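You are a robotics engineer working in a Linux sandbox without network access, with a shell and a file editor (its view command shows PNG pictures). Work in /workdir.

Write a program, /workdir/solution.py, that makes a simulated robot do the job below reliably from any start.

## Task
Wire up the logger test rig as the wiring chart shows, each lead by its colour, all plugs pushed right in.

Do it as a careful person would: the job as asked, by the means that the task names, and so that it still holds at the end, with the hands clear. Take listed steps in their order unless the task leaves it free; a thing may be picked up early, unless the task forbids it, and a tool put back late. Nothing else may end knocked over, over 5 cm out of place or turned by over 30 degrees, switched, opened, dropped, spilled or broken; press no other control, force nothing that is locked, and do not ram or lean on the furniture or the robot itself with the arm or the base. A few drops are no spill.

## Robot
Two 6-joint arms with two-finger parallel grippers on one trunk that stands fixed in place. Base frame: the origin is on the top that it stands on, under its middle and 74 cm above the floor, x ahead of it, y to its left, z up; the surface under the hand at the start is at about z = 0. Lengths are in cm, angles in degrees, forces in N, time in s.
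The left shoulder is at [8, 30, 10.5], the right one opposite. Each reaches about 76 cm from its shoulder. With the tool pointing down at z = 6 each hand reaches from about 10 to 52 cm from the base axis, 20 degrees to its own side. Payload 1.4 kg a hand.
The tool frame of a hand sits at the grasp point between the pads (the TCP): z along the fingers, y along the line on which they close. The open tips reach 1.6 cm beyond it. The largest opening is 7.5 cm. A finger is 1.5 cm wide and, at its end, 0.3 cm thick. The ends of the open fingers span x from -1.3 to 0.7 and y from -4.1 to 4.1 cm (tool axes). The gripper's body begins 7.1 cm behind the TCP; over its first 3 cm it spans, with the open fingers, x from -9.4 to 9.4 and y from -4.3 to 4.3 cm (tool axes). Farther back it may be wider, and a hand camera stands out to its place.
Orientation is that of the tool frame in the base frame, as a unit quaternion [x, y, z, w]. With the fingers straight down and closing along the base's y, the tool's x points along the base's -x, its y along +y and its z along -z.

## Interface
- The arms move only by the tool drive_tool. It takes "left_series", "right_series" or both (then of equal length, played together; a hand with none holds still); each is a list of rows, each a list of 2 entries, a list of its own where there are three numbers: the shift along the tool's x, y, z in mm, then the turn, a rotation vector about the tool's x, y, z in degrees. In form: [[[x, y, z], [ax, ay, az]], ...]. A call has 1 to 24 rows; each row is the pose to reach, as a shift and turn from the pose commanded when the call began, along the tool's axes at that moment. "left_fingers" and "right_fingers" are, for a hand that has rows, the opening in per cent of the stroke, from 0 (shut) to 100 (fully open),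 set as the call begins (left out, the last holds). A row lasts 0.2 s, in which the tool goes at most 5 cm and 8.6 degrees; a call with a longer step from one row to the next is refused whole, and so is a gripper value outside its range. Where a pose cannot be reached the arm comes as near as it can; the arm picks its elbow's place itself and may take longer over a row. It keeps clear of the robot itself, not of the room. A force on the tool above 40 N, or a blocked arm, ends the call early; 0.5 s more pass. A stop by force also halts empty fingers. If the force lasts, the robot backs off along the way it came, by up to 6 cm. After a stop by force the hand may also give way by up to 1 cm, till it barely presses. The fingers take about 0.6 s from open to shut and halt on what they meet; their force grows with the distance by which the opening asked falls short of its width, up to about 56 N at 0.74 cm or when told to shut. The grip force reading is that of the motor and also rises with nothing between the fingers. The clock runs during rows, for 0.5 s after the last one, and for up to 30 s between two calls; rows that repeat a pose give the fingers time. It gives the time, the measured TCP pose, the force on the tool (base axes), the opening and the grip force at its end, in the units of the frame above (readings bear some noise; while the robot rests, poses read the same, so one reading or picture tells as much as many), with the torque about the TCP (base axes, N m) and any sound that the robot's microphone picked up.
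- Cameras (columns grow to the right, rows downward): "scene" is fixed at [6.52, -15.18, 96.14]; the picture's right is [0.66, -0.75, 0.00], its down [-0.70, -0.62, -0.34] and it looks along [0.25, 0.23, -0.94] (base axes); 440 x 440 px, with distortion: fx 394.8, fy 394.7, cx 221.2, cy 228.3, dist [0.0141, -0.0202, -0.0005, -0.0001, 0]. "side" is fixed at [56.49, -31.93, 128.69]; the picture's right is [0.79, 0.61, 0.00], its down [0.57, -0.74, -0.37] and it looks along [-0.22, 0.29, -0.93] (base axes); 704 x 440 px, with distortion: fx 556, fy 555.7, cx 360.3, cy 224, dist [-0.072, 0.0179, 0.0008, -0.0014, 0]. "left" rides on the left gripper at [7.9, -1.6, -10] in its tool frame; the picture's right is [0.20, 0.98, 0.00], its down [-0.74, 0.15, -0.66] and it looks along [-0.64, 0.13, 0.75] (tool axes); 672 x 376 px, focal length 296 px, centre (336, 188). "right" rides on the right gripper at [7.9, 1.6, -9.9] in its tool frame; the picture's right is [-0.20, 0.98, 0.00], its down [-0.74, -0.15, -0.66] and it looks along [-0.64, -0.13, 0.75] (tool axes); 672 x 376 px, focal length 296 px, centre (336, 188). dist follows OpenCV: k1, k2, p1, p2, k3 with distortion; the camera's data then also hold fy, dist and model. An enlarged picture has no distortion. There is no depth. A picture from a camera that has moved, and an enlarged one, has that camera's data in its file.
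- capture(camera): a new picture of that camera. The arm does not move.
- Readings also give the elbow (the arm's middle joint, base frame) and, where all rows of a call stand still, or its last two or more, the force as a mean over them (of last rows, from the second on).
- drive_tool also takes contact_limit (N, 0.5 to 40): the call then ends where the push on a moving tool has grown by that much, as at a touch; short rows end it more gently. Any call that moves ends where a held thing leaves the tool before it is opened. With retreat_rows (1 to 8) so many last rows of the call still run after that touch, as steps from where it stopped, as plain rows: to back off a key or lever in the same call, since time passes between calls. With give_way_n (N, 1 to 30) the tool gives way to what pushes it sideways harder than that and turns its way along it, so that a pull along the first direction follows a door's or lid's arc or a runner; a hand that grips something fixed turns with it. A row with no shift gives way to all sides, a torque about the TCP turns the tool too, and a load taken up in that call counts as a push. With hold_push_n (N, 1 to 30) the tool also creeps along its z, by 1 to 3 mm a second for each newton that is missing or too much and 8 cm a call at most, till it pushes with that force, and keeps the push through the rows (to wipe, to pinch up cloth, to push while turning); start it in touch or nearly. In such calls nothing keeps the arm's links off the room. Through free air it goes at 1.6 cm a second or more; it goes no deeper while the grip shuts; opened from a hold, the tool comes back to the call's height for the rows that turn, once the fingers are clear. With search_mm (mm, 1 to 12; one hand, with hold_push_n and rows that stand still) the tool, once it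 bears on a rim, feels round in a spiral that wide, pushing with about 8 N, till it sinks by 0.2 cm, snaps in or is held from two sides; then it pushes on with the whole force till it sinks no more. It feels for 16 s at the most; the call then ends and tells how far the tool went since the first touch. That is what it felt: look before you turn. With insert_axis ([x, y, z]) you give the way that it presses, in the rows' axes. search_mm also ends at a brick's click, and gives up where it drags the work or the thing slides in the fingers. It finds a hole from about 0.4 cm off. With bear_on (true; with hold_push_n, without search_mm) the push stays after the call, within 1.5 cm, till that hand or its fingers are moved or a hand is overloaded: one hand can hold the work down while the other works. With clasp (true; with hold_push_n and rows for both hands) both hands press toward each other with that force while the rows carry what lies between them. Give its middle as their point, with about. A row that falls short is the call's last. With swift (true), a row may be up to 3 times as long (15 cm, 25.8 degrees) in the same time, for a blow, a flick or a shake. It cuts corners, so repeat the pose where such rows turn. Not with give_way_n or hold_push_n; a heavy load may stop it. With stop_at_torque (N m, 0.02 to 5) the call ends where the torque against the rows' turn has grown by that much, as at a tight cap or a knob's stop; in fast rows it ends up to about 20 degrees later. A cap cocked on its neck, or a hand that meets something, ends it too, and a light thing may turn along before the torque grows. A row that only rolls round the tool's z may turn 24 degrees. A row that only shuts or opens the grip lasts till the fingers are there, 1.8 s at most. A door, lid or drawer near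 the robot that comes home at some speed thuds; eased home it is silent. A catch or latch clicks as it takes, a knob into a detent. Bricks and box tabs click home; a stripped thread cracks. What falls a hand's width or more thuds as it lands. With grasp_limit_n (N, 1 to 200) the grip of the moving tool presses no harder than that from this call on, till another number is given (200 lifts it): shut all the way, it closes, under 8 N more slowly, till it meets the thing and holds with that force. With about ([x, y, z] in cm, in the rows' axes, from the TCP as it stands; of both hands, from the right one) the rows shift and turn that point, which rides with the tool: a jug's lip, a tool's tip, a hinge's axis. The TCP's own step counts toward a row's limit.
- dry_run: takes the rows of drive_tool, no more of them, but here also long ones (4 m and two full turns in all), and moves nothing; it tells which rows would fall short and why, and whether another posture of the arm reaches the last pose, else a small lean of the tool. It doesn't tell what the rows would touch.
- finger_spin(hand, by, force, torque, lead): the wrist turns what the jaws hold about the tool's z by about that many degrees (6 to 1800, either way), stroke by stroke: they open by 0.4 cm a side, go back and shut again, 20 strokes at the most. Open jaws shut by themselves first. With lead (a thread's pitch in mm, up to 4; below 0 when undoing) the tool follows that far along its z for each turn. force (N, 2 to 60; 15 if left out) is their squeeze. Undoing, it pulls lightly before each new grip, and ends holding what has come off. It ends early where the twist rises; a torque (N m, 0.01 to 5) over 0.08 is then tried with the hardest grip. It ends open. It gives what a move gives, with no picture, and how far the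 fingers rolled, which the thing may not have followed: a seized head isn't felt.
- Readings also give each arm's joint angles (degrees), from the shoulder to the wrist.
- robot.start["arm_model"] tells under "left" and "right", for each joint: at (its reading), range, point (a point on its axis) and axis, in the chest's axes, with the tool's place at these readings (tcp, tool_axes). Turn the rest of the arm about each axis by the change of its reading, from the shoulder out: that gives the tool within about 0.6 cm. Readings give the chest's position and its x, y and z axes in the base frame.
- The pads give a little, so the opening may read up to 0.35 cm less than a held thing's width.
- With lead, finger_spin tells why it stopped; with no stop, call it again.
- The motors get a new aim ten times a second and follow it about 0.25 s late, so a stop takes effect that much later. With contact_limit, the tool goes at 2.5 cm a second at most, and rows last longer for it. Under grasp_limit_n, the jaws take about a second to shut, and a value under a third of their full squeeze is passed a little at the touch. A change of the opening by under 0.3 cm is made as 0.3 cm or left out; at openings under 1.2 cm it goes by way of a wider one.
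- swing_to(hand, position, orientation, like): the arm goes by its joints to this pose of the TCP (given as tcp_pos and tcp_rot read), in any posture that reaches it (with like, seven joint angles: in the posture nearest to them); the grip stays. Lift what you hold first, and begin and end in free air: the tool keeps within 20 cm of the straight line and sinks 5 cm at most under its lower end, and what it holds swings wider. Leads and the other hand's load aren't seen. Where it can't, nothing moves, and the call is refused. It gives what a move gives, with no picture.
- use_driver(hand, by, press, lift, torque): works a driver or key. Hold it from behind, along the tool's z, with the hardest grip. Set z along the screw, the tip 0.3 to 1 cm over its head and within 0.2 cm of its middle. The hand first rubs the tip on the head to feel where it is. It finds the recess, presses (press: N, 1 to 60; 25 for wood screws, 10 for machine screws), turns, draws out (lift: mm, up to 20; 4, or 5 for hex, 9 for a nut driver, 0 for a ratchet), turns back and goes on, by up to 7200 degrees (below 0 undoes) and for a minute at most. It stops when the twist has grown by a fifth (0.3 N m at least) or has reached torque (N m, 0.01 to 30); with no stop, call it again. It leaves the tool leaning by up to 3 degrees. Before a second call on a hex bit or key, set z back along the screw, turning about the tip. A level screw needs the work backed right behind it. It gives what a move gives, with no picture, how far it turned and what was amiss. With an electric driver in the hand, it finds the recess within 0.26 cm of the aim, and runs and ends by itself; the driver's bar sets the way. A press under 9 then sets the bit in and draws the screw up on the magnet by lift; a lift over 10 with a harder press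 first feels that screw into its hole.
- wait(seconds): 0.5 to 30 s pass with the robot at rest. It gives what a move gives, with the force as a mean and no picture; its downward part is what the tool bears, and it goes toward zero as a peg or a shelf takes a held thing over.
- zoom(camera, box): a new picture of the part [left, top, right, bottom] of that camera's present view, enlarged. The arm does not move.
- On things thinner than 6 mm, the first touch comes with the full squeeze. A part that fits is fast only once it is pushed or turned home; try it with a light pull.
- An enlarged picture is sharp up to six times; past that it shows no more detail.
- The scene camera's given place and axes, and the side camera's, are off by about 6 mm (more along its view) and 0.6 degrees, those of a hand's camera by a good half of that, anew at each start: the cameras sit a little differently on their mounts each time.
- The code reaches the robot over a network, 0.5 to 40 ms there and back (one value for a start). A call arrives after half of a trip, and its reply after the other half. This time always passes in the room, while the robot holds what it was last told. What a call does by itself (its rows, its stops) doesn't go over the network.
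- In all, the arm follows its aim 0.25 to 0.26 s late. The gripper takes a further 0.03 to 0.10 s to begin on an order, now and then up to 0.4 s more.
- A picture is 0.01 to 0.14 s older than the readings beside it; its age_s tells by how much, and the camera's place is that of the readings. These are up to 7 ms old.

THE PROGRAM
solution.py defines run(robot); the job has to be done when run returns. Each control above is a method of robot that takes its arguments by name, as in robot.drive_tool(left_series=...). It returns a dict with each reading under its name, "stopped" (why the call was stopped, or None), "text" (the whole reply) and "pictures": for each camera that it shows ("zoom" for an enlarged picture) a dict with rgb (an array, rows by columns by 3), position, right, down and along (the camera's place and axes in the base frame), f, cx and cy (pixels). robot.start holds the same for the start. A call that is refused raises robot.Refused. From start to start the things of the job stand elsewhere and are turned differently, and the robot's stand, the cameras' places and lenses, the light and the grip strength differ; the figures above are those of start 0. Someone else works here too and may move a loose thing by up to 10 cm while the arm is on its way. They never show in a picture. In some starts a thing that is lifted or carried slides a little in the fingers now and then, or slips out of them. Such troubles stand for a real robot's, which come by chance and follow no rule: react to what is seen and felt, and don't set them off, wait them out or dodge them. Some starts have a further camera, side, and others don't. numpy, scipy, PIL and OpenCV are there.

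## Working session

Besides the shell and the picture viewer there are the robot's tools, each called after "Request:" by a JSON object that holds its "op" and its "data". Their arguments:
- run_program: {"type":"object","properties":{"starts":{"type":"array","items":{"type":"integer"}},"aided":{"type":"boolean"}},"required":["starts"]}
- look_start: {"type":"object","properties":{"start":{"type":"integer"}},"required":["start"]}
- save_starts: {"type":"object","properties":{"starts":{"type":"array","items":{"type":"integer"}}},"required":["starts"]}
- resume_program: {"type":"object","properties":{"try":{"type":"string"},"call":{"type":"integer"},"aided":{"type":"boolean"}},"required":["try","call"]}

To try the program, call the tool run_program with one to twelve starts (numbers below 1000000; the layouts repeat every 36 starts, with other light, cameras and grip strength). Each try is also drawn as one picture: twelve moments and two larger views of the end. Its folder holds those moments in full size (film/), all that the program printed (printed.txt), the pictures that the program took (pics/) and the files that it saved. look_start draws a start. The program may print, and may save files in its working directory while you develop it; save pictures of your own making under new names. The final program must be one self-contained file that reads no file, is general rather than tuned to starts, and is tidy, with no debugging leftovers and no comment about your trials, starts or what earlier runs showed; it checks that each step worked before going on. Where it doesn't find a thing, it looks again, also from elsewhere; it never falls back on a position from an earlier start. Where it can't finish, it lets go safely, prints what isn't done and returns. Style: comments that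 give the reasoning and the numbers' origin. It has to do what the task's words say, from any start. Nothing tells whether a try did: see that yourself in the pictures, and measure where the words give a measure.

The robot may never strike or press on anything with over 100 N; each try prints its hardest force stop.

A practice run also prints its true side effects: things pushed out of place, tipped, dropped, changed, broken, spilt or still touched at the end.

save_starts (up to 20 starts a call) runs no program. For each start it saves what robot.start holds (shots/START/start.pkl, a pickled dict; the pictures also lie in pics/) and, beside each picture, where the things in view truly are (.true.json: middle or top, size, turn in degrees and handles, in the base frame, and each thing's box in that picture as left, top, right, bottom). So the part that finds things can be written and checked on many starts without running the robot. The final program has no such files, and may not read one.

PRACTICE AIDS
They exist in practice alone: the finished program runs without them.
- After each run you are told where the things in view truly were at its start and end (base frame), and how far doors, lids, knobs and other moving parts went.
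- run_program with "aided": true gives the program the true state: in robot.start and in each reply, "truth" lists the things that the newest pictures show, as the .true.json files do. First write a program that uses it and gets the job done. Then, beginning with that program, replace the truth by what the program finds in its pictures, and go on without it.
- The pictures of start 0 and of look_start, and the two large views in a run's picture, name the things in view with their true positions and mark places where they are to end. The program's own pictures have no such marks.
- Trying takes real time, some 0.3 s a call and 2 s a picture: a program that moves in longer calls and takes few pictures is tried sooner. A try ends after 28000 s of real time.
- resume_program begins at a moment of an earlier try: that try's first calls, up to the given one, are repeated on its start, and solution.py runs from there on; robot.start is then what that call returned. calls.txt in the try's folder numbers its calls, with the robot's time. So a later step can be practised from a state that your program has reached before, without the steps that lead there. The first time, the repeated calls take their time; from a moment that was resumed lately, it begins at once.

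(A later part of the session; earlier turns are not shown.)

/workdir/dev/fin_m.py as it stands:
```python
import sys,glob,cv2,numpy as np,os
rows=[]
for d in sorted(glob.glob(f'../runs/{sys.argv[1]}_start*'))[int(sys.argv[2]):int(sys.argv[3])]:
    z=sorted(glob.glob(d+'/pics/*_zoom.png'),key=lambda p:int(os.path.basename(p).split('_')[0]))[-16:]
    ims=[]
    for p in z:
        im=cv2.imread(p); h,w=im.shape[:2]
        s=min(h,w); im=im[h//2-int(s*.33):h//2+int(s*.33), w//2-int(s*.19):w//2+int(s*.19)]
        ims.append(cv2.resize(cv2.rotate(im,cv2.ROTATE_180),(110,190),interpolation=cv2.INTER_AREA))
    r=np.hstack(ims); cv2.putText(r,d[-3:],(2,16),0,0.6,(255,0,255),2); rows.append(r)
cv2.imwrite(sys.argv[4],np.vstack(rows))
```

View /workdir/dev/v/a.png

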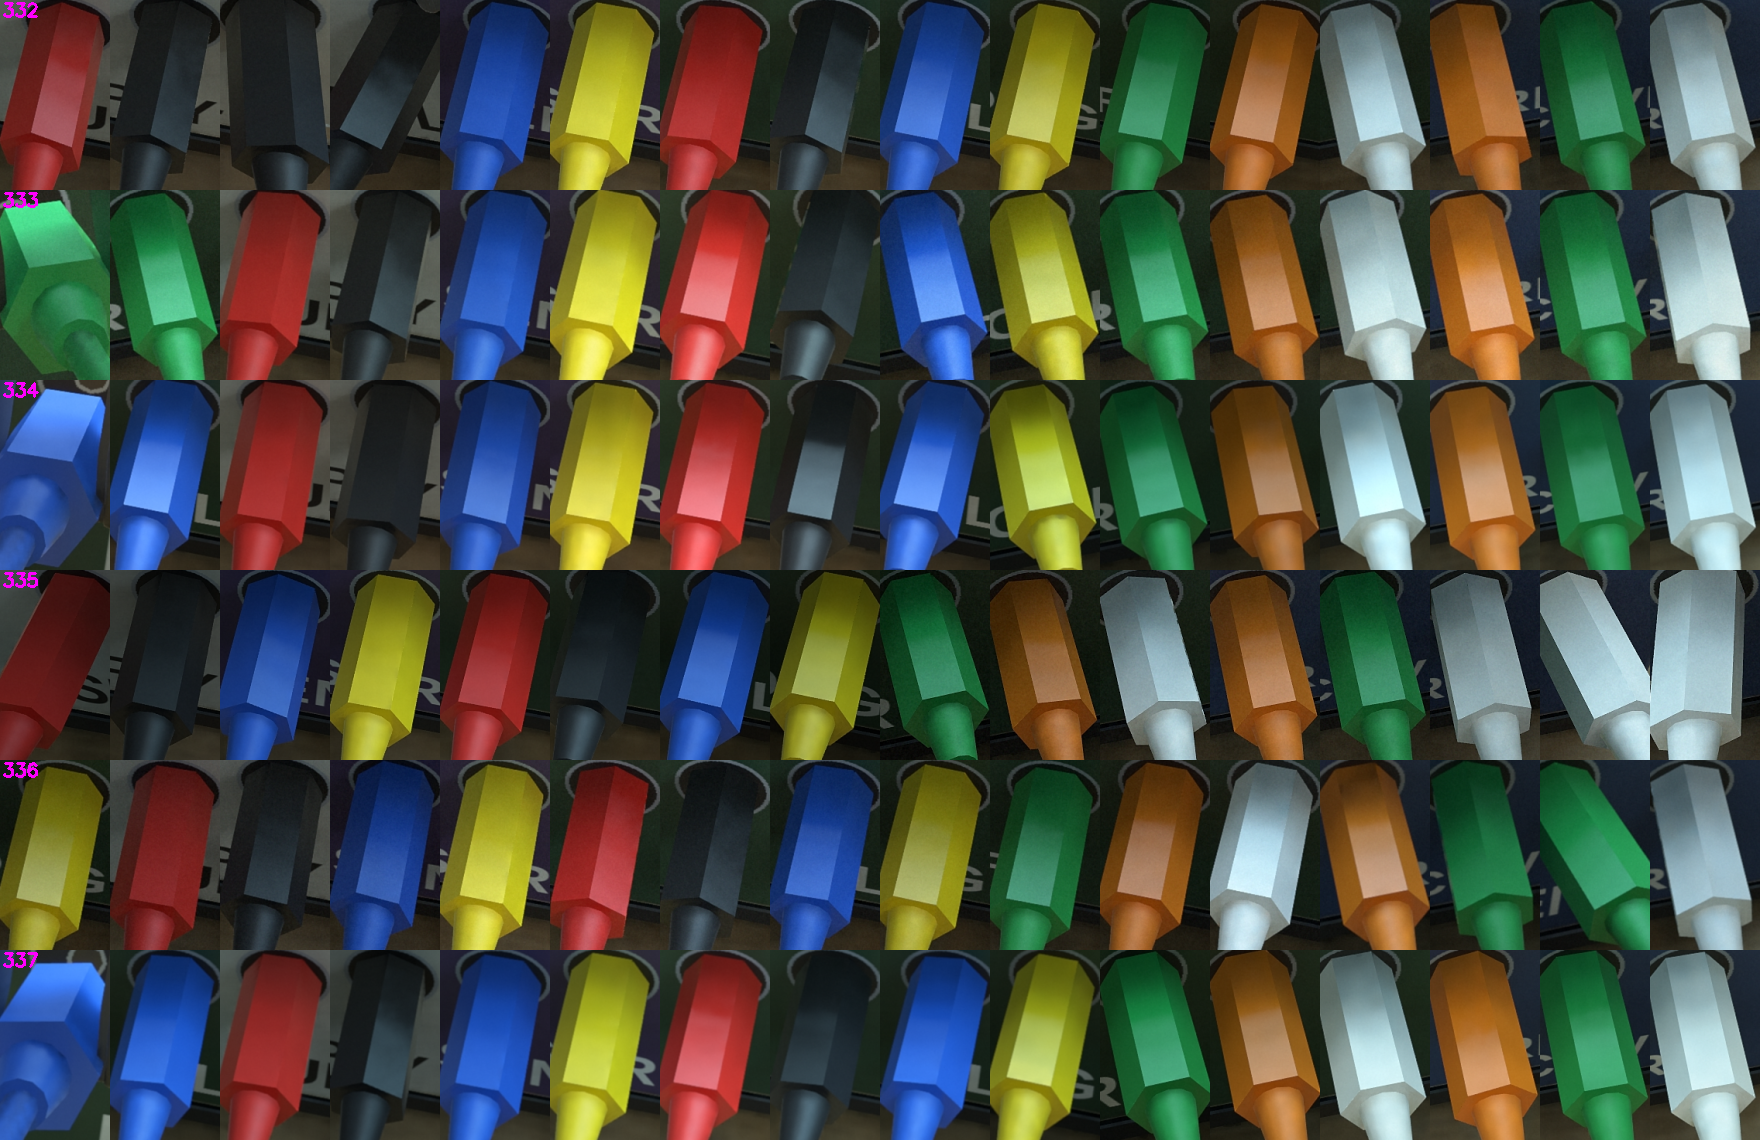

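View /workdir/dev/v/b.png

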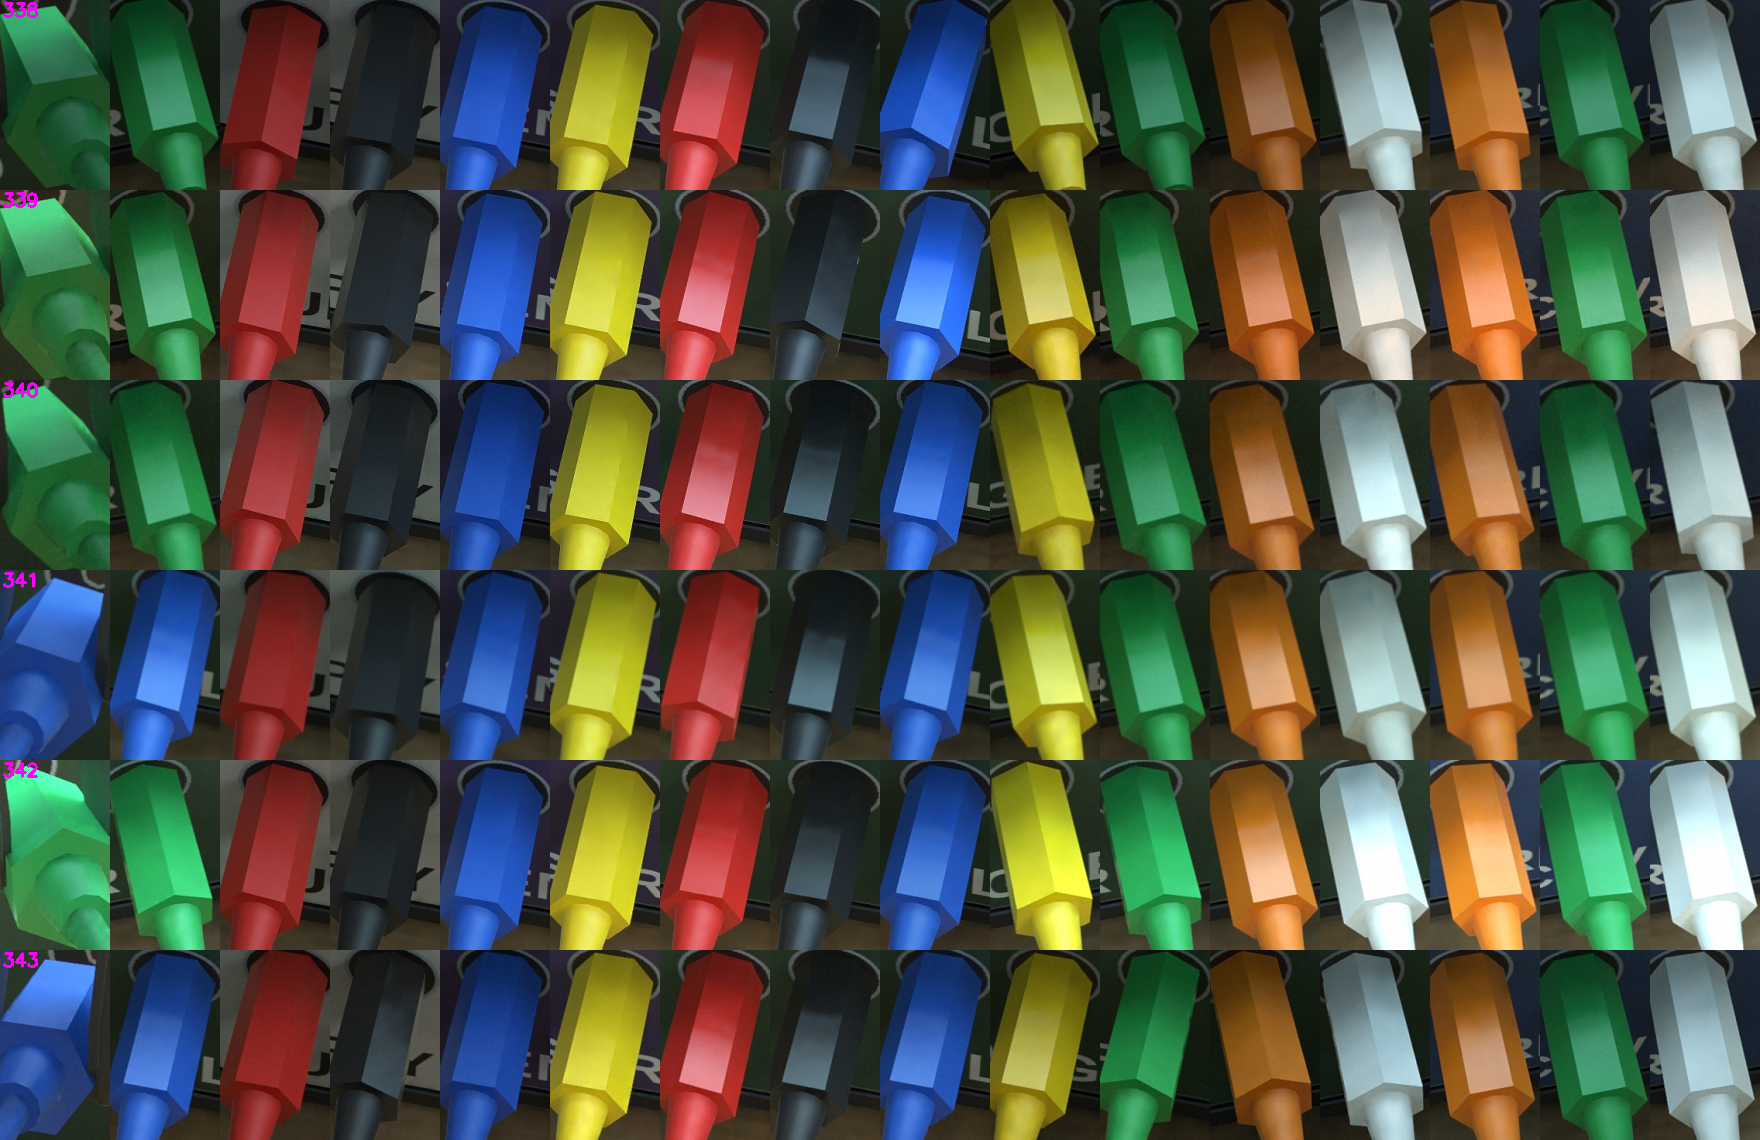

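Request:
{"op": "run_program", "data": {"starts": [356,357,358,359,360,361,362,363,364,365,366,367], "aided": false}}

```text
start 356: the program ran to its end; ended at 878 s after 840 calls; force stops 0; side effects: none; picture: runs/057_start356/film.png
truly, at the start (base frame, cm): red patch lead middle [19.0, 34.8, 0.3]; red patch plug middle [29.4, 34.8, 0.6], turned -101.0 degrees; red patch plug middle [28.7, 30.9, 0.6], turned -101.0 degrees; black patch lead middle [21.1, 11.9, 0.3]; black patch plug middle [30.3, 17.0, 0.6], turned -72.0 degrees; black patch plug middle [31.5, 13.2, 0.6], turned -74.0 degrees; blue patch lead middle [32.0, 45.6, 0.3]; blue patch plug middle [41.8, 49.5, 0.6], turned -79.0 degrees; blue patch plug middle [42.5, 45.5, 0.6], turned -79.0 degrees; yellow patch lead middle [21.1, 23.7, 0.3]; yellow patch plug middle [31.3, 26.0, 0.6], turned -88.0 degrees; yellow patch plug middle [31.5, 22.0, 0.6], turned -88.0 degrees; green patch lead middle [23.8, -18.1, 0.3]; green patch plug middle [32.6, -12.4, 0.6], turned -68.0 degrees; green patch plug middle [34.1, -16.1, 0.6], turned -68.0 degrees; orange patch lead middle [22.7, 7.1, 0.3]
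truly, at the end (base frame, cm): red patch lead middle [28.7, 28.3, 2.4]; red patch plug middle [37.6, 37.5, 4.6], turned -90.0 degrees; red patch plug middle [37.6, 19.2, 4.6], turned -90.0 degrees; black patch lead middle [33.2, 20.6, 4.0]; black patch plug middle [37.6, 15.7, 4.6], turned -90.0 degrees; black patch plug middle [37.6, 34.1, 4.6], turned -88.0 degrees; blue patch lead middle [29.4, 20.4, 3.4]; blue patch plug middle [37.6, 12.3, 4.6], turned -90.0 degrees; blue patch plug middle [37.6, 28.3, 4.6], turned -90.0 degrees; yellow patch lead middle [29.0, 15.6, 3.5]; yellow patch plug middle [37.6, 24.9, 4.6], turned -90.0 degrees; yellow patch plug middle [37.6, 9.0, 4.6], turned -90.0 degrees; green patch lead middle [28.3, -3.4, 2.9]; green patch plug middle [37.6, 5.5, 4.6], turned -90.0 degrees; green patch plug middle [37.7, -10.5, 4.6], turned -90.0 degrees; orange patch lead middle [33.1, 3.4, 4.2]
All 14 plugs are right in.

start 357: the program ran to its end; ended at 910 s after 868 calls; force stops 0; side effects: none; picture: runs/057_start357/film.png
truly, at the start (base frame, cm): red patch lead middle [19.8, 18.1, 0.5]; red patch plug middle [29.8, 20.1, 0.6], turned 105.0 degrees; red patch plug middle [29.7, 16.6, 0.6], turned 77.0 degrees; black patch lead middle [20.9, 0.6, 0.3]; black patch plug middle [31.4, 1.2, 0.6], turned -98.0 degrees; black patch plug middle [30.9, -2.8, 0.6], turned -98.0 degrees; blue patch lead middle [21.8, 25.3, 0.3]; blue patch plug middle [32.1, 27.6, 0.6], turned -89.0 degrees; blue patch plug middle [32.2, 23.6, 0.6], turned -89.0 degrees; yellow patch lead middle [24.2, 8.0, 0.3]; yellow patch plug middle [34.3, 10.4, 0.6], turned -90.0 degrees; yellow patch plug middle [34.7, 6.4, 0.6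], turned -88.0 degrees; green patch lead middle [19.4, -26.3, 0.3]; green patch plug middle [29.9, -26.3, 0.6], turned -101.0 degrees; green patch plug middle [29.2, -30.3, 0.6], turned -101.0 degrees; orange patch lead middle [21.0, -9.4, 0.3]
truly, at the end (base frame, cm): red patch lead middle [30.6, 13.9, 3.4]; red patch plug middle [38.1, 23.6, 4.6], turned 93.0 degrees; red patch plug middle [38.7, 5.2, 4.6], turned 92.0 degrees; black patch lead middle [30.2, 8.8, 2.7]; black patch plug middle [38.2, 20.2, 4.6], turned -87.0 degrees; black patch plug middle [38.9, 1.8, 4.6], turned -88.0 degrees; blue patch lead middle [30.6, 6.1, 3.3]; blue patch plug middle [39.0, -1.6, 4.6], turned -88.0 degrees; blue patch plug middle [38.4, 14.4, 4.6], turned -87.0 degrees; yellow patch lead middle [30.0, 4.0, 2.5]; yellow patch plug middle [38.5, 11.0, 4.6], turned -88.0 degrees; yellow patch plug middle [39.1, -5.0, 4.6], turned -89.0 degrees; green patch lead middle [31.8, -16.8, 2.9]; green patch plug middle [39.9, -24.4, 4.6], turned -88.0 degrees; green patch plug middle [39.3, -8.4, 4.6], turned -87.0 degrees; orange patch lead middle [29.7, -16.8, 2.5]
All 14 plugs are right in.

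start 358: the program ran to its end; ended at 1085 s after 973 calls; force stops 0; side effects: none; picture: runs/057_start358/film.png
truly, at the start (base frame, cm): red patch lead middle [19.6, 19.0, 0.5]; red patch plug middle [30.3, 19.3, 0.6], turned -96.0 degrees; red patch plug middle [29.4, 16.2, 0.6], turned -94.0 degrees; black patch lead middle [20.3, 0.8, 0.3]; black patch plug middle [30.6, 2.9, 0.6], turned -90.0 degrees; black patch plug middle [30.7, -1.1, 0.6], turned -90.0 degrees; blue patch lead middle [19.0, 21.4, 0.3]; blue patch plug middle [26.4, 28.7, 0.6], turned -58.0 degrees; blue patch plug middle [28.8, 25.5, 0.6], turned -58.0 degrees; yellow patch lead middle [22.6, 11.1, 0.3]; yellow patch plug middle [33.0, 12.6, 0.6], turned -93.0 degrees; yellow patch plug middle [32.8, 8.6, 0.6], turned -93.0 degrees; green patch lead middle [19.3, -29.0, 0.3]; green patch plug middle [29.3, -25.8, 0.6], turned -83.0 degrees; green patch plug middle [29.8, -29.7, 0.6], turned -83.0 degrees; orange patch lead middle [21.4, -6.4, 0.3]
truly, at the end (base frame, cm): red patch lead middle [31.4, 11.2, 2.6]; red patch plug middle [39.9, 21.8, 4.6], turned -89.0 degrees; red patch plug middle [40.0, 3.4, 4.6], turned -90.0 degrees; black patch lead middle [31.0, 9.0, 2.5]; black patch plug middle [39.9, 18.4, 4.6], turned -89.0 degrees; black patch plug middle [40.0, 0.1, 4.6], turned -90.0 degrees; blue patch lead middle [30.8, 4.2, 3.3]; blue patch plug middle [40.0, -3.3, 4.6], turned 90.0 degrees; blue patch plug middle [40.0, 12.6, 4.6], turned -90.0 degrees; yellow patch lead middle [32.6, 2.0, 2.9]; yellow patch plug middle [40.1, -6.7, 4.6], turned -90.0 degrees; yellow patch plug middle [40.0, 9.2, 4.6], turned -89.0 degrees; green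 patch lead middle [30.9, -19.3, 2.8]; green patch plug middle [40.1, -10.2, 4.6], turned -89.0 degrees; green patch plug middle [40.1, -26.2, 4.6], turned -90.0 degrees; orange patch lead middle [30.1, -18.3, 2.8]
Setback with blue: a pose was out of reach
Setback with blue: the fingers did not close on the plug alone
All 14 plugs are right in.

start 359: the program ran to its end; ended at 945 s after 869 calls; force stops 0; side effects: none; picture: runs/057_start359/film.png
truly, at the start (base frame, cm): red patch lead middle [26.8, 9.3, 0.3]; red patch plug middle [36.8, 12.6, 0.6], turned -83.0 degrees; red patch plug middle [37.3, 8.6, 0.6], turned -83.0 degrees; black patch lead middle [28.4, -3.9, 0.3]; black patch plug middle [38.7, -2.2, 0.6], turned -92.0 degrees; black patch plug middle [38.6, -6.2, 0.6], turned -92.0 degrees; blue patch lead middle [26.2, 17.6, 0.3]; blue patch plug middle [35.0, 23.3, 0.6], turned -68.0 degrees; blue patch plug middle [36.5, 19.5, 0.6], turned -68.0 degrees; yellow patch lead middle [27.5, 2.0, 0.3]; yellow patch plug middle [37.5, 5.1, 0.6], turned -84.0 degrees; yellow patch plug middle [38.0, 1.1, 0.6], turned -84.0 degrees; green patch lead middle [30.7, -37.9, 0.3]; green patch plug middle [39.5, -32.1, 0.6], turned -67.0 degrees; green patch plug middle [41.0, -35.8, 0.6], turned -67.0 degrees; orange patch lead middle [29.6, -14.8, 0.3]
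truly, at the end (base frame, cm): red patch lead middle [35.9, 7.6, 2.5]; red patch plug middle [44.8, 16.7, 4.6], turned -90.0 degrees; red patch plug middle [44.7, -1.7, 4.6], turned -90.0 degrees; black patch lead middle [35.8, 3.9, 2.7]; black patch plug middle [44.7, 13.3, 4.6], turned -90.0 degrees; black patch plug middle [44.7, -5.1, 4.6], turned -91.0 degrees; blue patch lead middle [36.3, -0.3, 3.7]; blue patch plug middle [44.7, -8.5, 4.6], turned -90.0 degrees; blue patch plug middle [44.7, 7.5, 4.6], turned -90.0 degrees; yellow patch lead middle [35.6, -2.9, 2.3]; yellow patch plug middle [44.7, 4.1, 4.6], turned -90.0 degrees; yellow patch plug middle [44.6, -11.9, 4.6], turned -90.0 degrees; green patch lead middle [35.3, -24.3, 2.8]; green patch plug middle [44.6, -15.3, 4.6], turned -90.0 degrees; green patch plug middle [44.5, -31.3, 4.6], turned -90.0 degrees; orange patch lead middle [35.5, -23.3, 2.8]
All 14 plugs are right in.

start 360: the program ran to its end; ended at 899 s after 871 calls; force stops 0; side effects: none; picture: runs/057_start360/film.png
truly, at the start (base frame, cm): red patch lead middle [26.1, 23.4, 0.3]; red patch plug middle [36.5, 24.6, 0.6], turned -95.0 degrees; red patch plug middle [36.2, 20.6, 0.6], turned -95.0 degrees; black patch lead middle [29.1, 7.3, 0.3]; black patch plug middle [39.5, 8.0, 0.6], turned -98.0 degrees; black patch plug middle [39.3, 4.0, 0.6], turned -99.0 degrees; blue patch lead middle [29.3, 32.4, 0.3]; blue patch plug middle [39.7, 34.4, 0.6], turned -90.0 degrees; blue patch plug middle [39.7, 30.4, 0.6], turned -90.0 degrees; yellow patch lead middle [26.5, 15.0, 0.3]; yellow patch plug middle [37.2, 16.4, 0.6], turned -87.0 degrees; yellow patch plug middle [36.3, 12.9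, 0.6], turned -92.0 degrees; green patch lead middle [26.7, -19.4, 0.3]; green patch plug middle [37.2, -20.2, 0.6], turned -105.0 degrees; green patch plug middle [36.1, -24.1, 0.6], turned -105.0 degrees; orange patch lead middle [25.7, -3.8, 0.3]
truly, at the end (base frame, cm): red patch lead middle [35.5, 21.4, 2.5]; red patch plug middle [44.7, 30.6, 4.6], turned -92.0 degrees; red patch plug middle [44.1, 12.2, 4.6], turned -92.0 degrees; black patch lead middle [35.4, 18.3, 2.5]; black patch plug middle [44.6, 27.2, 4.6], turned -91.0 degrees; black patch plug middle [44.0, 8.8, 4.6], turned -92.0 degrees; blue patch lead middle [36.0, 13.7, 3.3]; blue patch plug middle [43.9, 5.4, 4.6], turned -92.0 degrees; blue patch plug middle [44.4, 21.4, 4.6], turned -92.0 degrees; yellow patch lead middle [34.8, 10.3, 2.4]; yellow patch plug middle [44.3, 18.0, 4.6], turned -92.0 degrees; yellow patch plug middle [43.7, 2.0, 4.6], turned -92.0 degrees; green patch lead middle [35.4, -9.3, 2.9]; green patch plug middle [43.1, -17.4, 4.6], turned -92.0 degrees; green patch plug middle [43.6, -1.4, 4.6], turned -92.0 degrees; orange patch lead middle [33.8, -7.8, 2.4]
All 14 plugs are right in.

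start 361: the program ran to its end; ended at 919 s after 871 calls; force stops 0; side effects: none; picture: runs/057_start361/film.png
truly, at the start (base frame, cm): red patch lead middle [19.5, 20.0, 0.3]; red patch plug middle [29.9, 19.1, 0.6], turned -106.0 degrees; red patch plug middle [28.8, 15.3, 0.6], turned -106.0 degrees; black patch lead middle [22.6, 1.3, 0.4]; black patch plug middle [33.1, 2.1, 0.6], turned -92.0 degrees; black patch plug middle [32.7, -1.8, 0.6], turned -98.0 degrees; blue patch lead middle [23.7, 30.2, 0.3]; blue patch plug middle [34.2, 29.3, 0.6], turned -106.0 degrees; blue patch plug middle [33.1, 25.5, 0.6], turned -106.0 degrees; yellow patch lead middle [19.3, 6.0, 0.4]; yellow patch plug middle [28.8, 10.5, 0.6], turned -74.0 degrees; yellow patch plug middle [29.7, 6.6, 0.6], turned -79.0 degrees; green patch lead middle [22.3, -33.7, 0.3]; green patch plug middle [30.1, -27.0, 0.6], turned -54.0 degrees; green patch plug middle [32.4, -30.2, 0.6], turned -54.0 degrees; orange patch lead middle [19.9, -9.8, 0.3]
truly, at the end (base frame, cm): red patch lead middle [31.1, 17.2, 2.6]; red patch plug middle [40.1, 26.4, 4.6], turned -90.0 degrees; red patch plug middle [40.0, 8.0, 4.6], turned -90.0 degrees; black patch lead middle [32.0, 12.0, 4.9]; black patch plug middle [40.0, 4.6, 4.6], turned -90.0 degrees; black patch plug middle [40.1, 23.0, 4.6], turned -90.0 degrees; blue patch lead middle [32.3, 9.3, 2.7]; blue patch plug middle [40.0, 1.2, 4.6], turned -90.0 degrees; blue patch plug middle [40.1, 17.2, 4.6], turned -90.0 degrees; yellow patch lead middle [31.9, 7.3, 3.8]; yellow patch plug middle [40.1, 13.8, 4.6], turned -90.0 degrees; yellow patch plug middle [40.0, -2.2, 4.6], turned -91.0 degrees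; green patch lead middle [31.4, -14.1, 3.7]; green patch plug middle [40.0, -21.6, 4.6], turned -90.0 degrees; green patch plug middle [40.0, -5.6, 4.6], turned -90.0 degrees; orange patch lead middle [30.3, -12.6, 2.5]
All 14 plugs are right in.

start 362: the program ran to its end; ended at 1067 s after 1015 calls; force stops 0; side effects: none; picture: runs/057_start362/film.png
truly, at the start (base frame, cm): red patch lead middle [21.3, 16.9, 0.3]; red patch plug middle [31.8, 17.4, 0.6], turned -97.0 degrees; red patch plug middle [31.4, 14.6, 0.6], turned -94.0 degrees; black patch lead middle [19.2, 0.7, 0.3]; black patch plug middle [29.5, 2.8, 0.6], turned -90.0 degrees; black patch plug middle [29.6, -1.2, 0.6], turned -90.0 degrees; blue patch lead middle [20.0, 20.8, 0.3]; blue patch plug middle [28.9, 26.4, 0.6], turned -67.0 degrees; blue patch plug middle [30.4, 22.7, 0.6], turned -68.0 degrees; yellow patch lead middle [22.1, 8.5, 0.3]; yellow patch plug middle [32.2, 10.4, 0.6], turned -91.0 degrees; yellow patch plug middle [32.6, 6.5, 0.6], turned -93.0 degrees; green patch lead middle [21.7, -29.6, 1.1]; green patch plug middle [31.5, -25.6, 0.6], turned -70.0 degrees; green patch plug middle [31.8, -29.0, 0.6], turned -82.0 degrees; orange patch lead middle [20.3, -10.8, 0.3]
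truly, at the end (base frame, cm): red patch lead middle [29.9, 10.4, 2.8]; red patch plug middle [37.4, 21.6, 4.6], turned -86.0 degrees; red patch plug middle [38.6, 3.2, 4.6], turned -86.0 degrees; black patch lead middle [35.4, 3.6, 4.2]; black patch plug middle [37.6, 18.1, 4.6], turned -84.0 degrees; black patch plug middle [38.8, -0.2, 4.6], turned -85.0 degrees; blue patch lead middle [29.9, 5.6, 3.5]; blue patch plug middle [39.0, -3.5, 4.6], turned -86.0 degrees; blue patch plug middle [38.0, 12.4, 4.6], turned -87.0 degrees; yellow patch lead middle [29.5, 0.9, 2.2]; yellow patch plug middle [38.2, 9.0, 4.6], turned -86.0 degrees; yellow patch plug middle [39.2, -6.9, 4.6], turned -89.0 degrees; green patch lead middle [30.8, -20.0, 3.0]; green patch plug middle [39.5, -10.3, 4.6], turned -85.0 degrees; green patch plug middle [40.5, -26.3, 4.6], turned -86.0 degrees; orange patch lead middle [30.0, -19.1, 3.1]
All 14 plugs are right in.

start 363: the program ran to its end; ended at 936 s after 875 calls; force stops 0; side effects: none; picture: runs/057_start363/film.png
truly, at the start (base frame, cm): red patch lead middle [15.6, 13.5, 0.3]; red patch plug middle [25.3, 17.4, 0.6], turned -79.0 degrees; red patch plug middle [26.1, 13.4, 0.6], turned -79.0 degrees; black patch lead middle [26.1, -2.7, 0.3]; black patch plug middle [35.9, 1.1, 0.6], turned -80.0 degrees; black patch plug middle [36.6, -2.8, 0.6], turned -80.0 degrees; blue patch lead middle [23.2, 29.4, 0.3]; blue patch plug middle [33.3, 26.4, 0.6], turned -118.0 degrees; blue patch plug middle [31.4, 22.9, 0.6], turned -118.0 degrees; yellow patch lead middle [24.4, 10.6, 0.3]; yellow patch plug middle [35.1, 12.1, 0.6], turned -112.0 degrees; yellow patch plug middle [33.6, 8.4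, 0.6], turned -112.0 degrees; green patch lead middle [17.8, -26.6, 0.3]; green patch plug middle [27.5, -22.5, 0.6], turned -78.0 degrees; green patch plug middle [28.3, -26.4, 0.6], turned -78.0 degrees; orange patch lead middle [23.4, -10.6, 0.3]
truly, at the end (base frame, cm): red patch lead middle [31.6, 15.4, 2.6]; red patch plug middle [40.4, 24.7, 4.6], turned -88.0 degrees; red patch plug middle [40.6, 6.4, 4.6], turned -90.0 degrees; black patch lead middle [31.7, 11.4, 3.0]; black patch plug middle [40.5, 21.4, 4.6], turned -90.0 degrees; black patch plug middle [40.6, 3.0, 4.6], turned -90.0 degrees; blue patch lead middle [32.5, 7.5, 3.3]; blue patch plug middle [40.6, -0.4, 4.6], turned -90.0 degrees; blue patch plug middle [40.5, 15.6, 4.6], turned -89.0 degrees; yellow patch lead middle [31.6, 3.2, 2.3]; yellow patch plug middle [40.5, 12.2, 4.6], turned -89.0 degrees; yellow patch plug middle [40.7, -3.8, 4.6], turned -90.0 degrees; green patch lead middle [31.4, -15.7, 2.8]; green patch plug middle [40.7, -7.2, 4.6], turned -89.0 degrees; green patch plug middle [40.8, -23.2, 4.6], turned -90.0 degrees; orange patch lead middle [30.9, -15.4, 2.3]
All 14 plugs are right in.

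start 364: the program ran to its end; ended at 901 s after 871 calls; force stops 0; side effects: none; picture: runs/057_start364/film.png
truly, at the start (base frame, cm): red patch lead middle [14.6, 13.5, 0.3]; red patch plug middle [24.7, 16.5, 0.6], turned -85.0 degrees; red patch plug middle [25.0, 12.5, 0.6], turned -85.0 degrees; black patch lead middle [26.6, 0.8, 0.3]; black patch plug middle [37.0, 2.3, 0.6], turned -93.0 degrees; black patch plug middle [36.8, -1.7, 0.6], turned -93.0 degrees; blue patch lead middle [19.6, 28.0, 0.3]; blue patch plug middle [30.1, 28.1, 0.6], turned -100.0 degrees; blue patch plug middle [29.4, 24.2, 0.6], turned -100.0 degrees; yellow patch lead middle [26.6, 10.9, 0.3]; yellow patch plug middle [36.6, 14.7, 0.6], turned -99.0 degrees; yellow patch plug middle [36.0, 10.7, 0.6], turned -99.0 degrees; green patch lead middle [18.5, -26.4, 0.3]; green patch plug middle [28.5, -23.2, 0.6], turned -83.0 degrees; green patch plug middle [29.0, -27.2, 0.6], turned -83.0 degrees; orange patch lead middle [23.8, -6.1, 0.3]
truly, at the end (base frame, cm): red patch lead middle [31.7, 21.9, 4.1]; red patch plug middle [40.5, 30.1, 4.6], turned -90.0 degrees; red patch plug middle [40.5, 11.7, 4.6], turned -90.0 degrees; black patch lead middle [33.7, 16.7, 3.6]; black patch plug middle [40.6, 8.3, 4.6], turned -90.0 degrees; black patch plug middle [40.5, 26.7, 4.6], turned -89.0 degrees; blue patch lead middle [31.7, 13.4, 4.0]; blue patch plug middle [40.6, 4.9, 4.6], turned -90.0 degrees; blue patch plug middle [40.5, 20.9, 4.6], turned -90.0 degrees; yellow patch lead middle [33.4, 11.6, 3.2]; yellow patch plug middle [40.5, 17.5, 4.6], turned -90.0 degrees; yellow patch plug middle [40.6, 1.5, 4.6], turned -90.0 degrees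; green patch lead middle [32.6, -9.9, 3.4]; green patch plug middle [40.6, -17.9, 4.6], turned -90.0 degrees; green patch plug middle [40.6, -1.9, 4.6], turned -90.0 degrees; orange patch lead middle [30.7, -9.9, 2.4]
All 14 plugs are right in.

start 365: the program ran to its end; ended at 984 s after 953 calls; force stops 0; side effects: none; picture: runs/057_start365/film.png
truly, at the start (base frame, cm): red patch lead middle [29.8, 14.2, 0.3]; red patch plug middle [40.3, 14.2, 0.6], turned -101.0 degrees; red patch plug middle [39.6, 10.3, 0.6], turned -101.0 degrees; black patch lead middle [26.4, -6.8, 0.3]; black patch plug middle [36.5, -3.8, 0.6], turned -85.0 degrees; black patch plug middle [36.8, -7.8, 0.6], turned -85.0 degrees; blue patch lead middle [26.4, 24.3, 0.3]; blue patch plug middle [36.9, 24.7, 0.6], turned -99.0 degrees; blue patch plug middle [36.3, 20.7, 0.6], turned -99.0 degrees; yellow patch lead middle [31.2, 3.7, 0.3]; yellow patch plug middle [41.7, 4.2, 0.6], turned -99.0 degrees; yellow patch plug middle [41.1, 0.2, 0.6], turned -99.0 degrees; green patch lead middle [30.6, -34.8, 0.3]; green patch plug middle [40.5, -31.1, 0.6], turned -81.0 degrees; green patch plug middle [41.1, -35.1, 0.6], turned -81.0 degrees; orange patch lead middle [30.4, -15.7, 0.3]
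truly, at the end (base frame, cm): red patch lead middle [36.9, 9.9, 2.6]; red patch plug middle [45.8, 19.5, 4.6], turned -90.0 degrees; red patch plug middle [45.7, 1.1, 4.6], turned -91.0 degrees; black patch lead middle [36.9, 6.9, 3.0]; black patch plug middle [45.8, 16.1, 4.6], turned -91.0 degrees; black patch plug middle [45.6, -2.3, 4.6], turned -91.0 degrees; blue patch lead middle [37.5, 2.4, 3.6]; blue patch plug middle [45.6, -5.7, 4.6], turned -91.0 degrees; blue patch plug middle [45.7, 10.3, 4.6], turned -90.0 degrees; yellow patch lead middle [37.2, 0.4, 2.7]; yellow patch plug middle [45.7, 6.9, 4.6], turned -91.0 degrees; yellow patch plug middle [45.6, -9.1, 4.6], turned -91.0 degrees; green patch lead middle [37.3, -20.4, 2.9]; green patch plug middle [45.4, -28.5, 4.6], turned -91.0 degrees; green patch plug middle [45.5, -12.5, 4.6], turned -90.0 degrees; orange patch lead middle [35.7, -19.1, 2.5]
Setback with red: the fingers did not close on the plug alone
All 14 plugs are right in.

start 366: the program ran to its end; ended at 946 s after 918 calls; force stops 0; side effects: none; picture: runs/057_start366/film.png
truly, at the start (base frame, cm): red patch lead middle [26.2, 15.9, 0.3]; red patch plug middle [37.6, 18.4, 0.6], turned -83.0 degrees; red patch plug middle [35.1, 14.4, 0.6], turned -77.0 degrees; black patch lead middle [27.9, -2.7, 0.3]; black patch plug middle [37.3, 1.9, 0.6], turned -75.0 degrees; black patch plug middle [38.4, -2.0, 0.6], turned -75.0 degrees; blue patch lead middle [26.7, 29.4, 0.3]; blue patch plug middle [37.0, 31.4, 0.6], turned -90.0 degrees; blue patch plug middle [37.0, 27.4, 0.6], turned -90.0 degrees; yellow patch lead middle [27.6, 11.2, 0.4]; yellow patch plug middle [37.1, 10.5, 0.6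], turned -111.0 degrees; yellow patch plug middle [38.0, 6.9, 0.6], turned -105.0 degrees; green patch lead middle [42.1, -30.7, 0.3]; green patch plug middle [52.5, -29.1, 0.6], turned -92.0 degrees; green patch plug middle [52.4, -33.1, 0.6], turned -92.0 degrees; orange patch lead middle [28.1, -9.6, 0.3]
truly, at the end (base frame, cm): red patch lead middle [34.6, 17.1, 2.4]; red patch plug middle [43.1, 27.2, 4.6], turned -88.0 degrees; red patch plug middle [43.6, 8.9, 4.6], turned -89.0 degrees; black patch lead middle [34.6, 15.4, 2.6]; black patch plug middle [43.2, 23.8, 4.6], turned -89.0 degrees; black patch plug middle [43.6, 5.5, 4.6], turned -89.0 degrees; blue patch lead middle [35.3, 9.9, 3.6]; blue patch plug middle [43.7, 2.1, 4.6], turned -89.0 degrees; blue patch plug middle [43.3, 18.0, 4.6], turned -88.0 degrees; yellow patch lead middle [34.4, 6.5, 2.3]; yellow patch plug middle [43.4, 14.6, 4.6], turned -88.0 degrees; yellow patch plug middle [43.8, -1.3, 4.6], turned -89.0 degrees; green patch lead middle [35.3, -13.5, 3.5]; green patch plug middle [44.3, -20.7, 4.6], turned -89.0 degrees; green patch plug middle [43.9, -4.8, 4.6], turned -88.0 degrees; orange patch lead middle [34.2, -12.2, 2.6]
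All 14 plugs are right in.

start 367: the program ran to its end; ended at 1797 s after 1617 calls; force stops 1, the hardest at 40 N; side effects: none; picture: runs/057_start367/film.png
truly, at the start (base frame, cm): red patch lead middle [22.3, 29.3, 0.3]; red patch plug middle [32.6, 28.2, 0.6], turned -104.0 degrees; red patch plug middle [31.6, 24.5, 0.6], turned -107.0 degrees; black patch lead middle [30.2, 11.2, 0.3]; black patch plug middle [40.8, 11.4, 0.6], turned -99.0 degrees; black patch plug middle [40.0, 7.4, 0.6], turned -104.0 degrees; blue patch lead middle [20.2, 34.3, 0.4]; blue patch plug middle [30.5, 36.2, 0.6], turned -89.0 degrees; blue patch plug middle [30.6, 32.3, 0.6], turned -94.0 degrees; yellow patch lead middle [29.4, 15.2, 0.3]; yellow patch plug middle [38.7, 19.6, 0.6], turned -77.0 degrees; yellow patch plug middle [40.1, 15.8, 0.6], turned -81.0 degrees; green patch lead middle [21.7, -8.6, 0.3]; green patch plug middle [32.1, -7.1, 0.6], turned -93.0 degrees; green patch plug middle [31.9, -11.1, 0.6], turned -93.0 degrees; orange patch lead middle [30.5, 0.4, 0.3]
truly, at the end (base frame, cm): red patch lead middle [38.7, 31.5, 2.3]; red patch plug middle [44.7, 40.7, 4.6], turned -89.0 degrees; red patch plug middle [44.9, 22.3, 4.6], turned -89.0 degrees; black patch lead middle [39.9, 23.7, 4.0]; black patch plug middle [45.0, 18.9, 4.6], turned -90.0 degrees; black patch plug middle [44.8, 37.3, 4.6], turned -89.0 degrees; blue patch lead middle [37.3, 23.2, 3.4]; blue patch plug middle [45.0, 15.5, 4.6], turned -89.0 degrees; blue patch plug middle [44.8, 31.5, 4.6], turned -89.0 degrees; yellow patch lead middle [39.1, 18.0, 2.9]; yellow patch plug middle [45.1, 12.1, 4.6], turned 91.0 degrees; yellow patch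 plug middle [44.9, 28.0, 4.6], turned -87.0 degrees; green patch lead middle [36.0, 0.1, 3.0]; green patch plug middle [45.1, 8.7, 4.6], turned -89.0 degrees; green patch plug middle [45.3, -7.3, 4.6], turned -89.0 degrees; orange patch lead middle [39.7, 7.0, 3.6]
Setback with black: stopped in row 3 (left hand): the held thing left the tool; the commanded pose is now the measured one
Setback with yellow: a lead has caught
Setback with yellow: a lead has caught
Setback with yellow: the fingers did not close on the plug alone
Setback with yellow: a lead has caught
Setback with yellow: a lead has caught on the pin
Setback with yellow: the fingers did not close on the plug alone
Setback with yellow: stopped in row 2 (left hand): the force on the tool passed its limit at 40 N (the readings are from after the stop); the commanded pose is now the measured one
Setback with yellow: the fingers did not close on the plug alone
Setback with yellow: a lead has caught
All 14 plugs are right in.
```

```bash
cd /workdir/dev; grep -nE "stop|left the|Stop" ../runs/057_start367/calls.txt | head; sed -n 1,5p ../runs/057_start367/calls.txt; python3 fin_m.py 057 0 6 v/a.png; python3 fin_m.py 057 6 12 v/b.png; python3 -c "
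import cv2,numpy as np
cv2.imwrite('v/c.png',cv2.resize(np.vstack([cv2.imread('v/a.png'),cv2.imread('v/b.png')]),None,fx=.6,fy=.6,interpolation=cv2.INTER_AREA))"
```

```text
1 1.2 s drive_tool
2 2.5 s swing_to
3 2.5 s capture
4 5.2 s drive_tool
5 5.2 s capture
```

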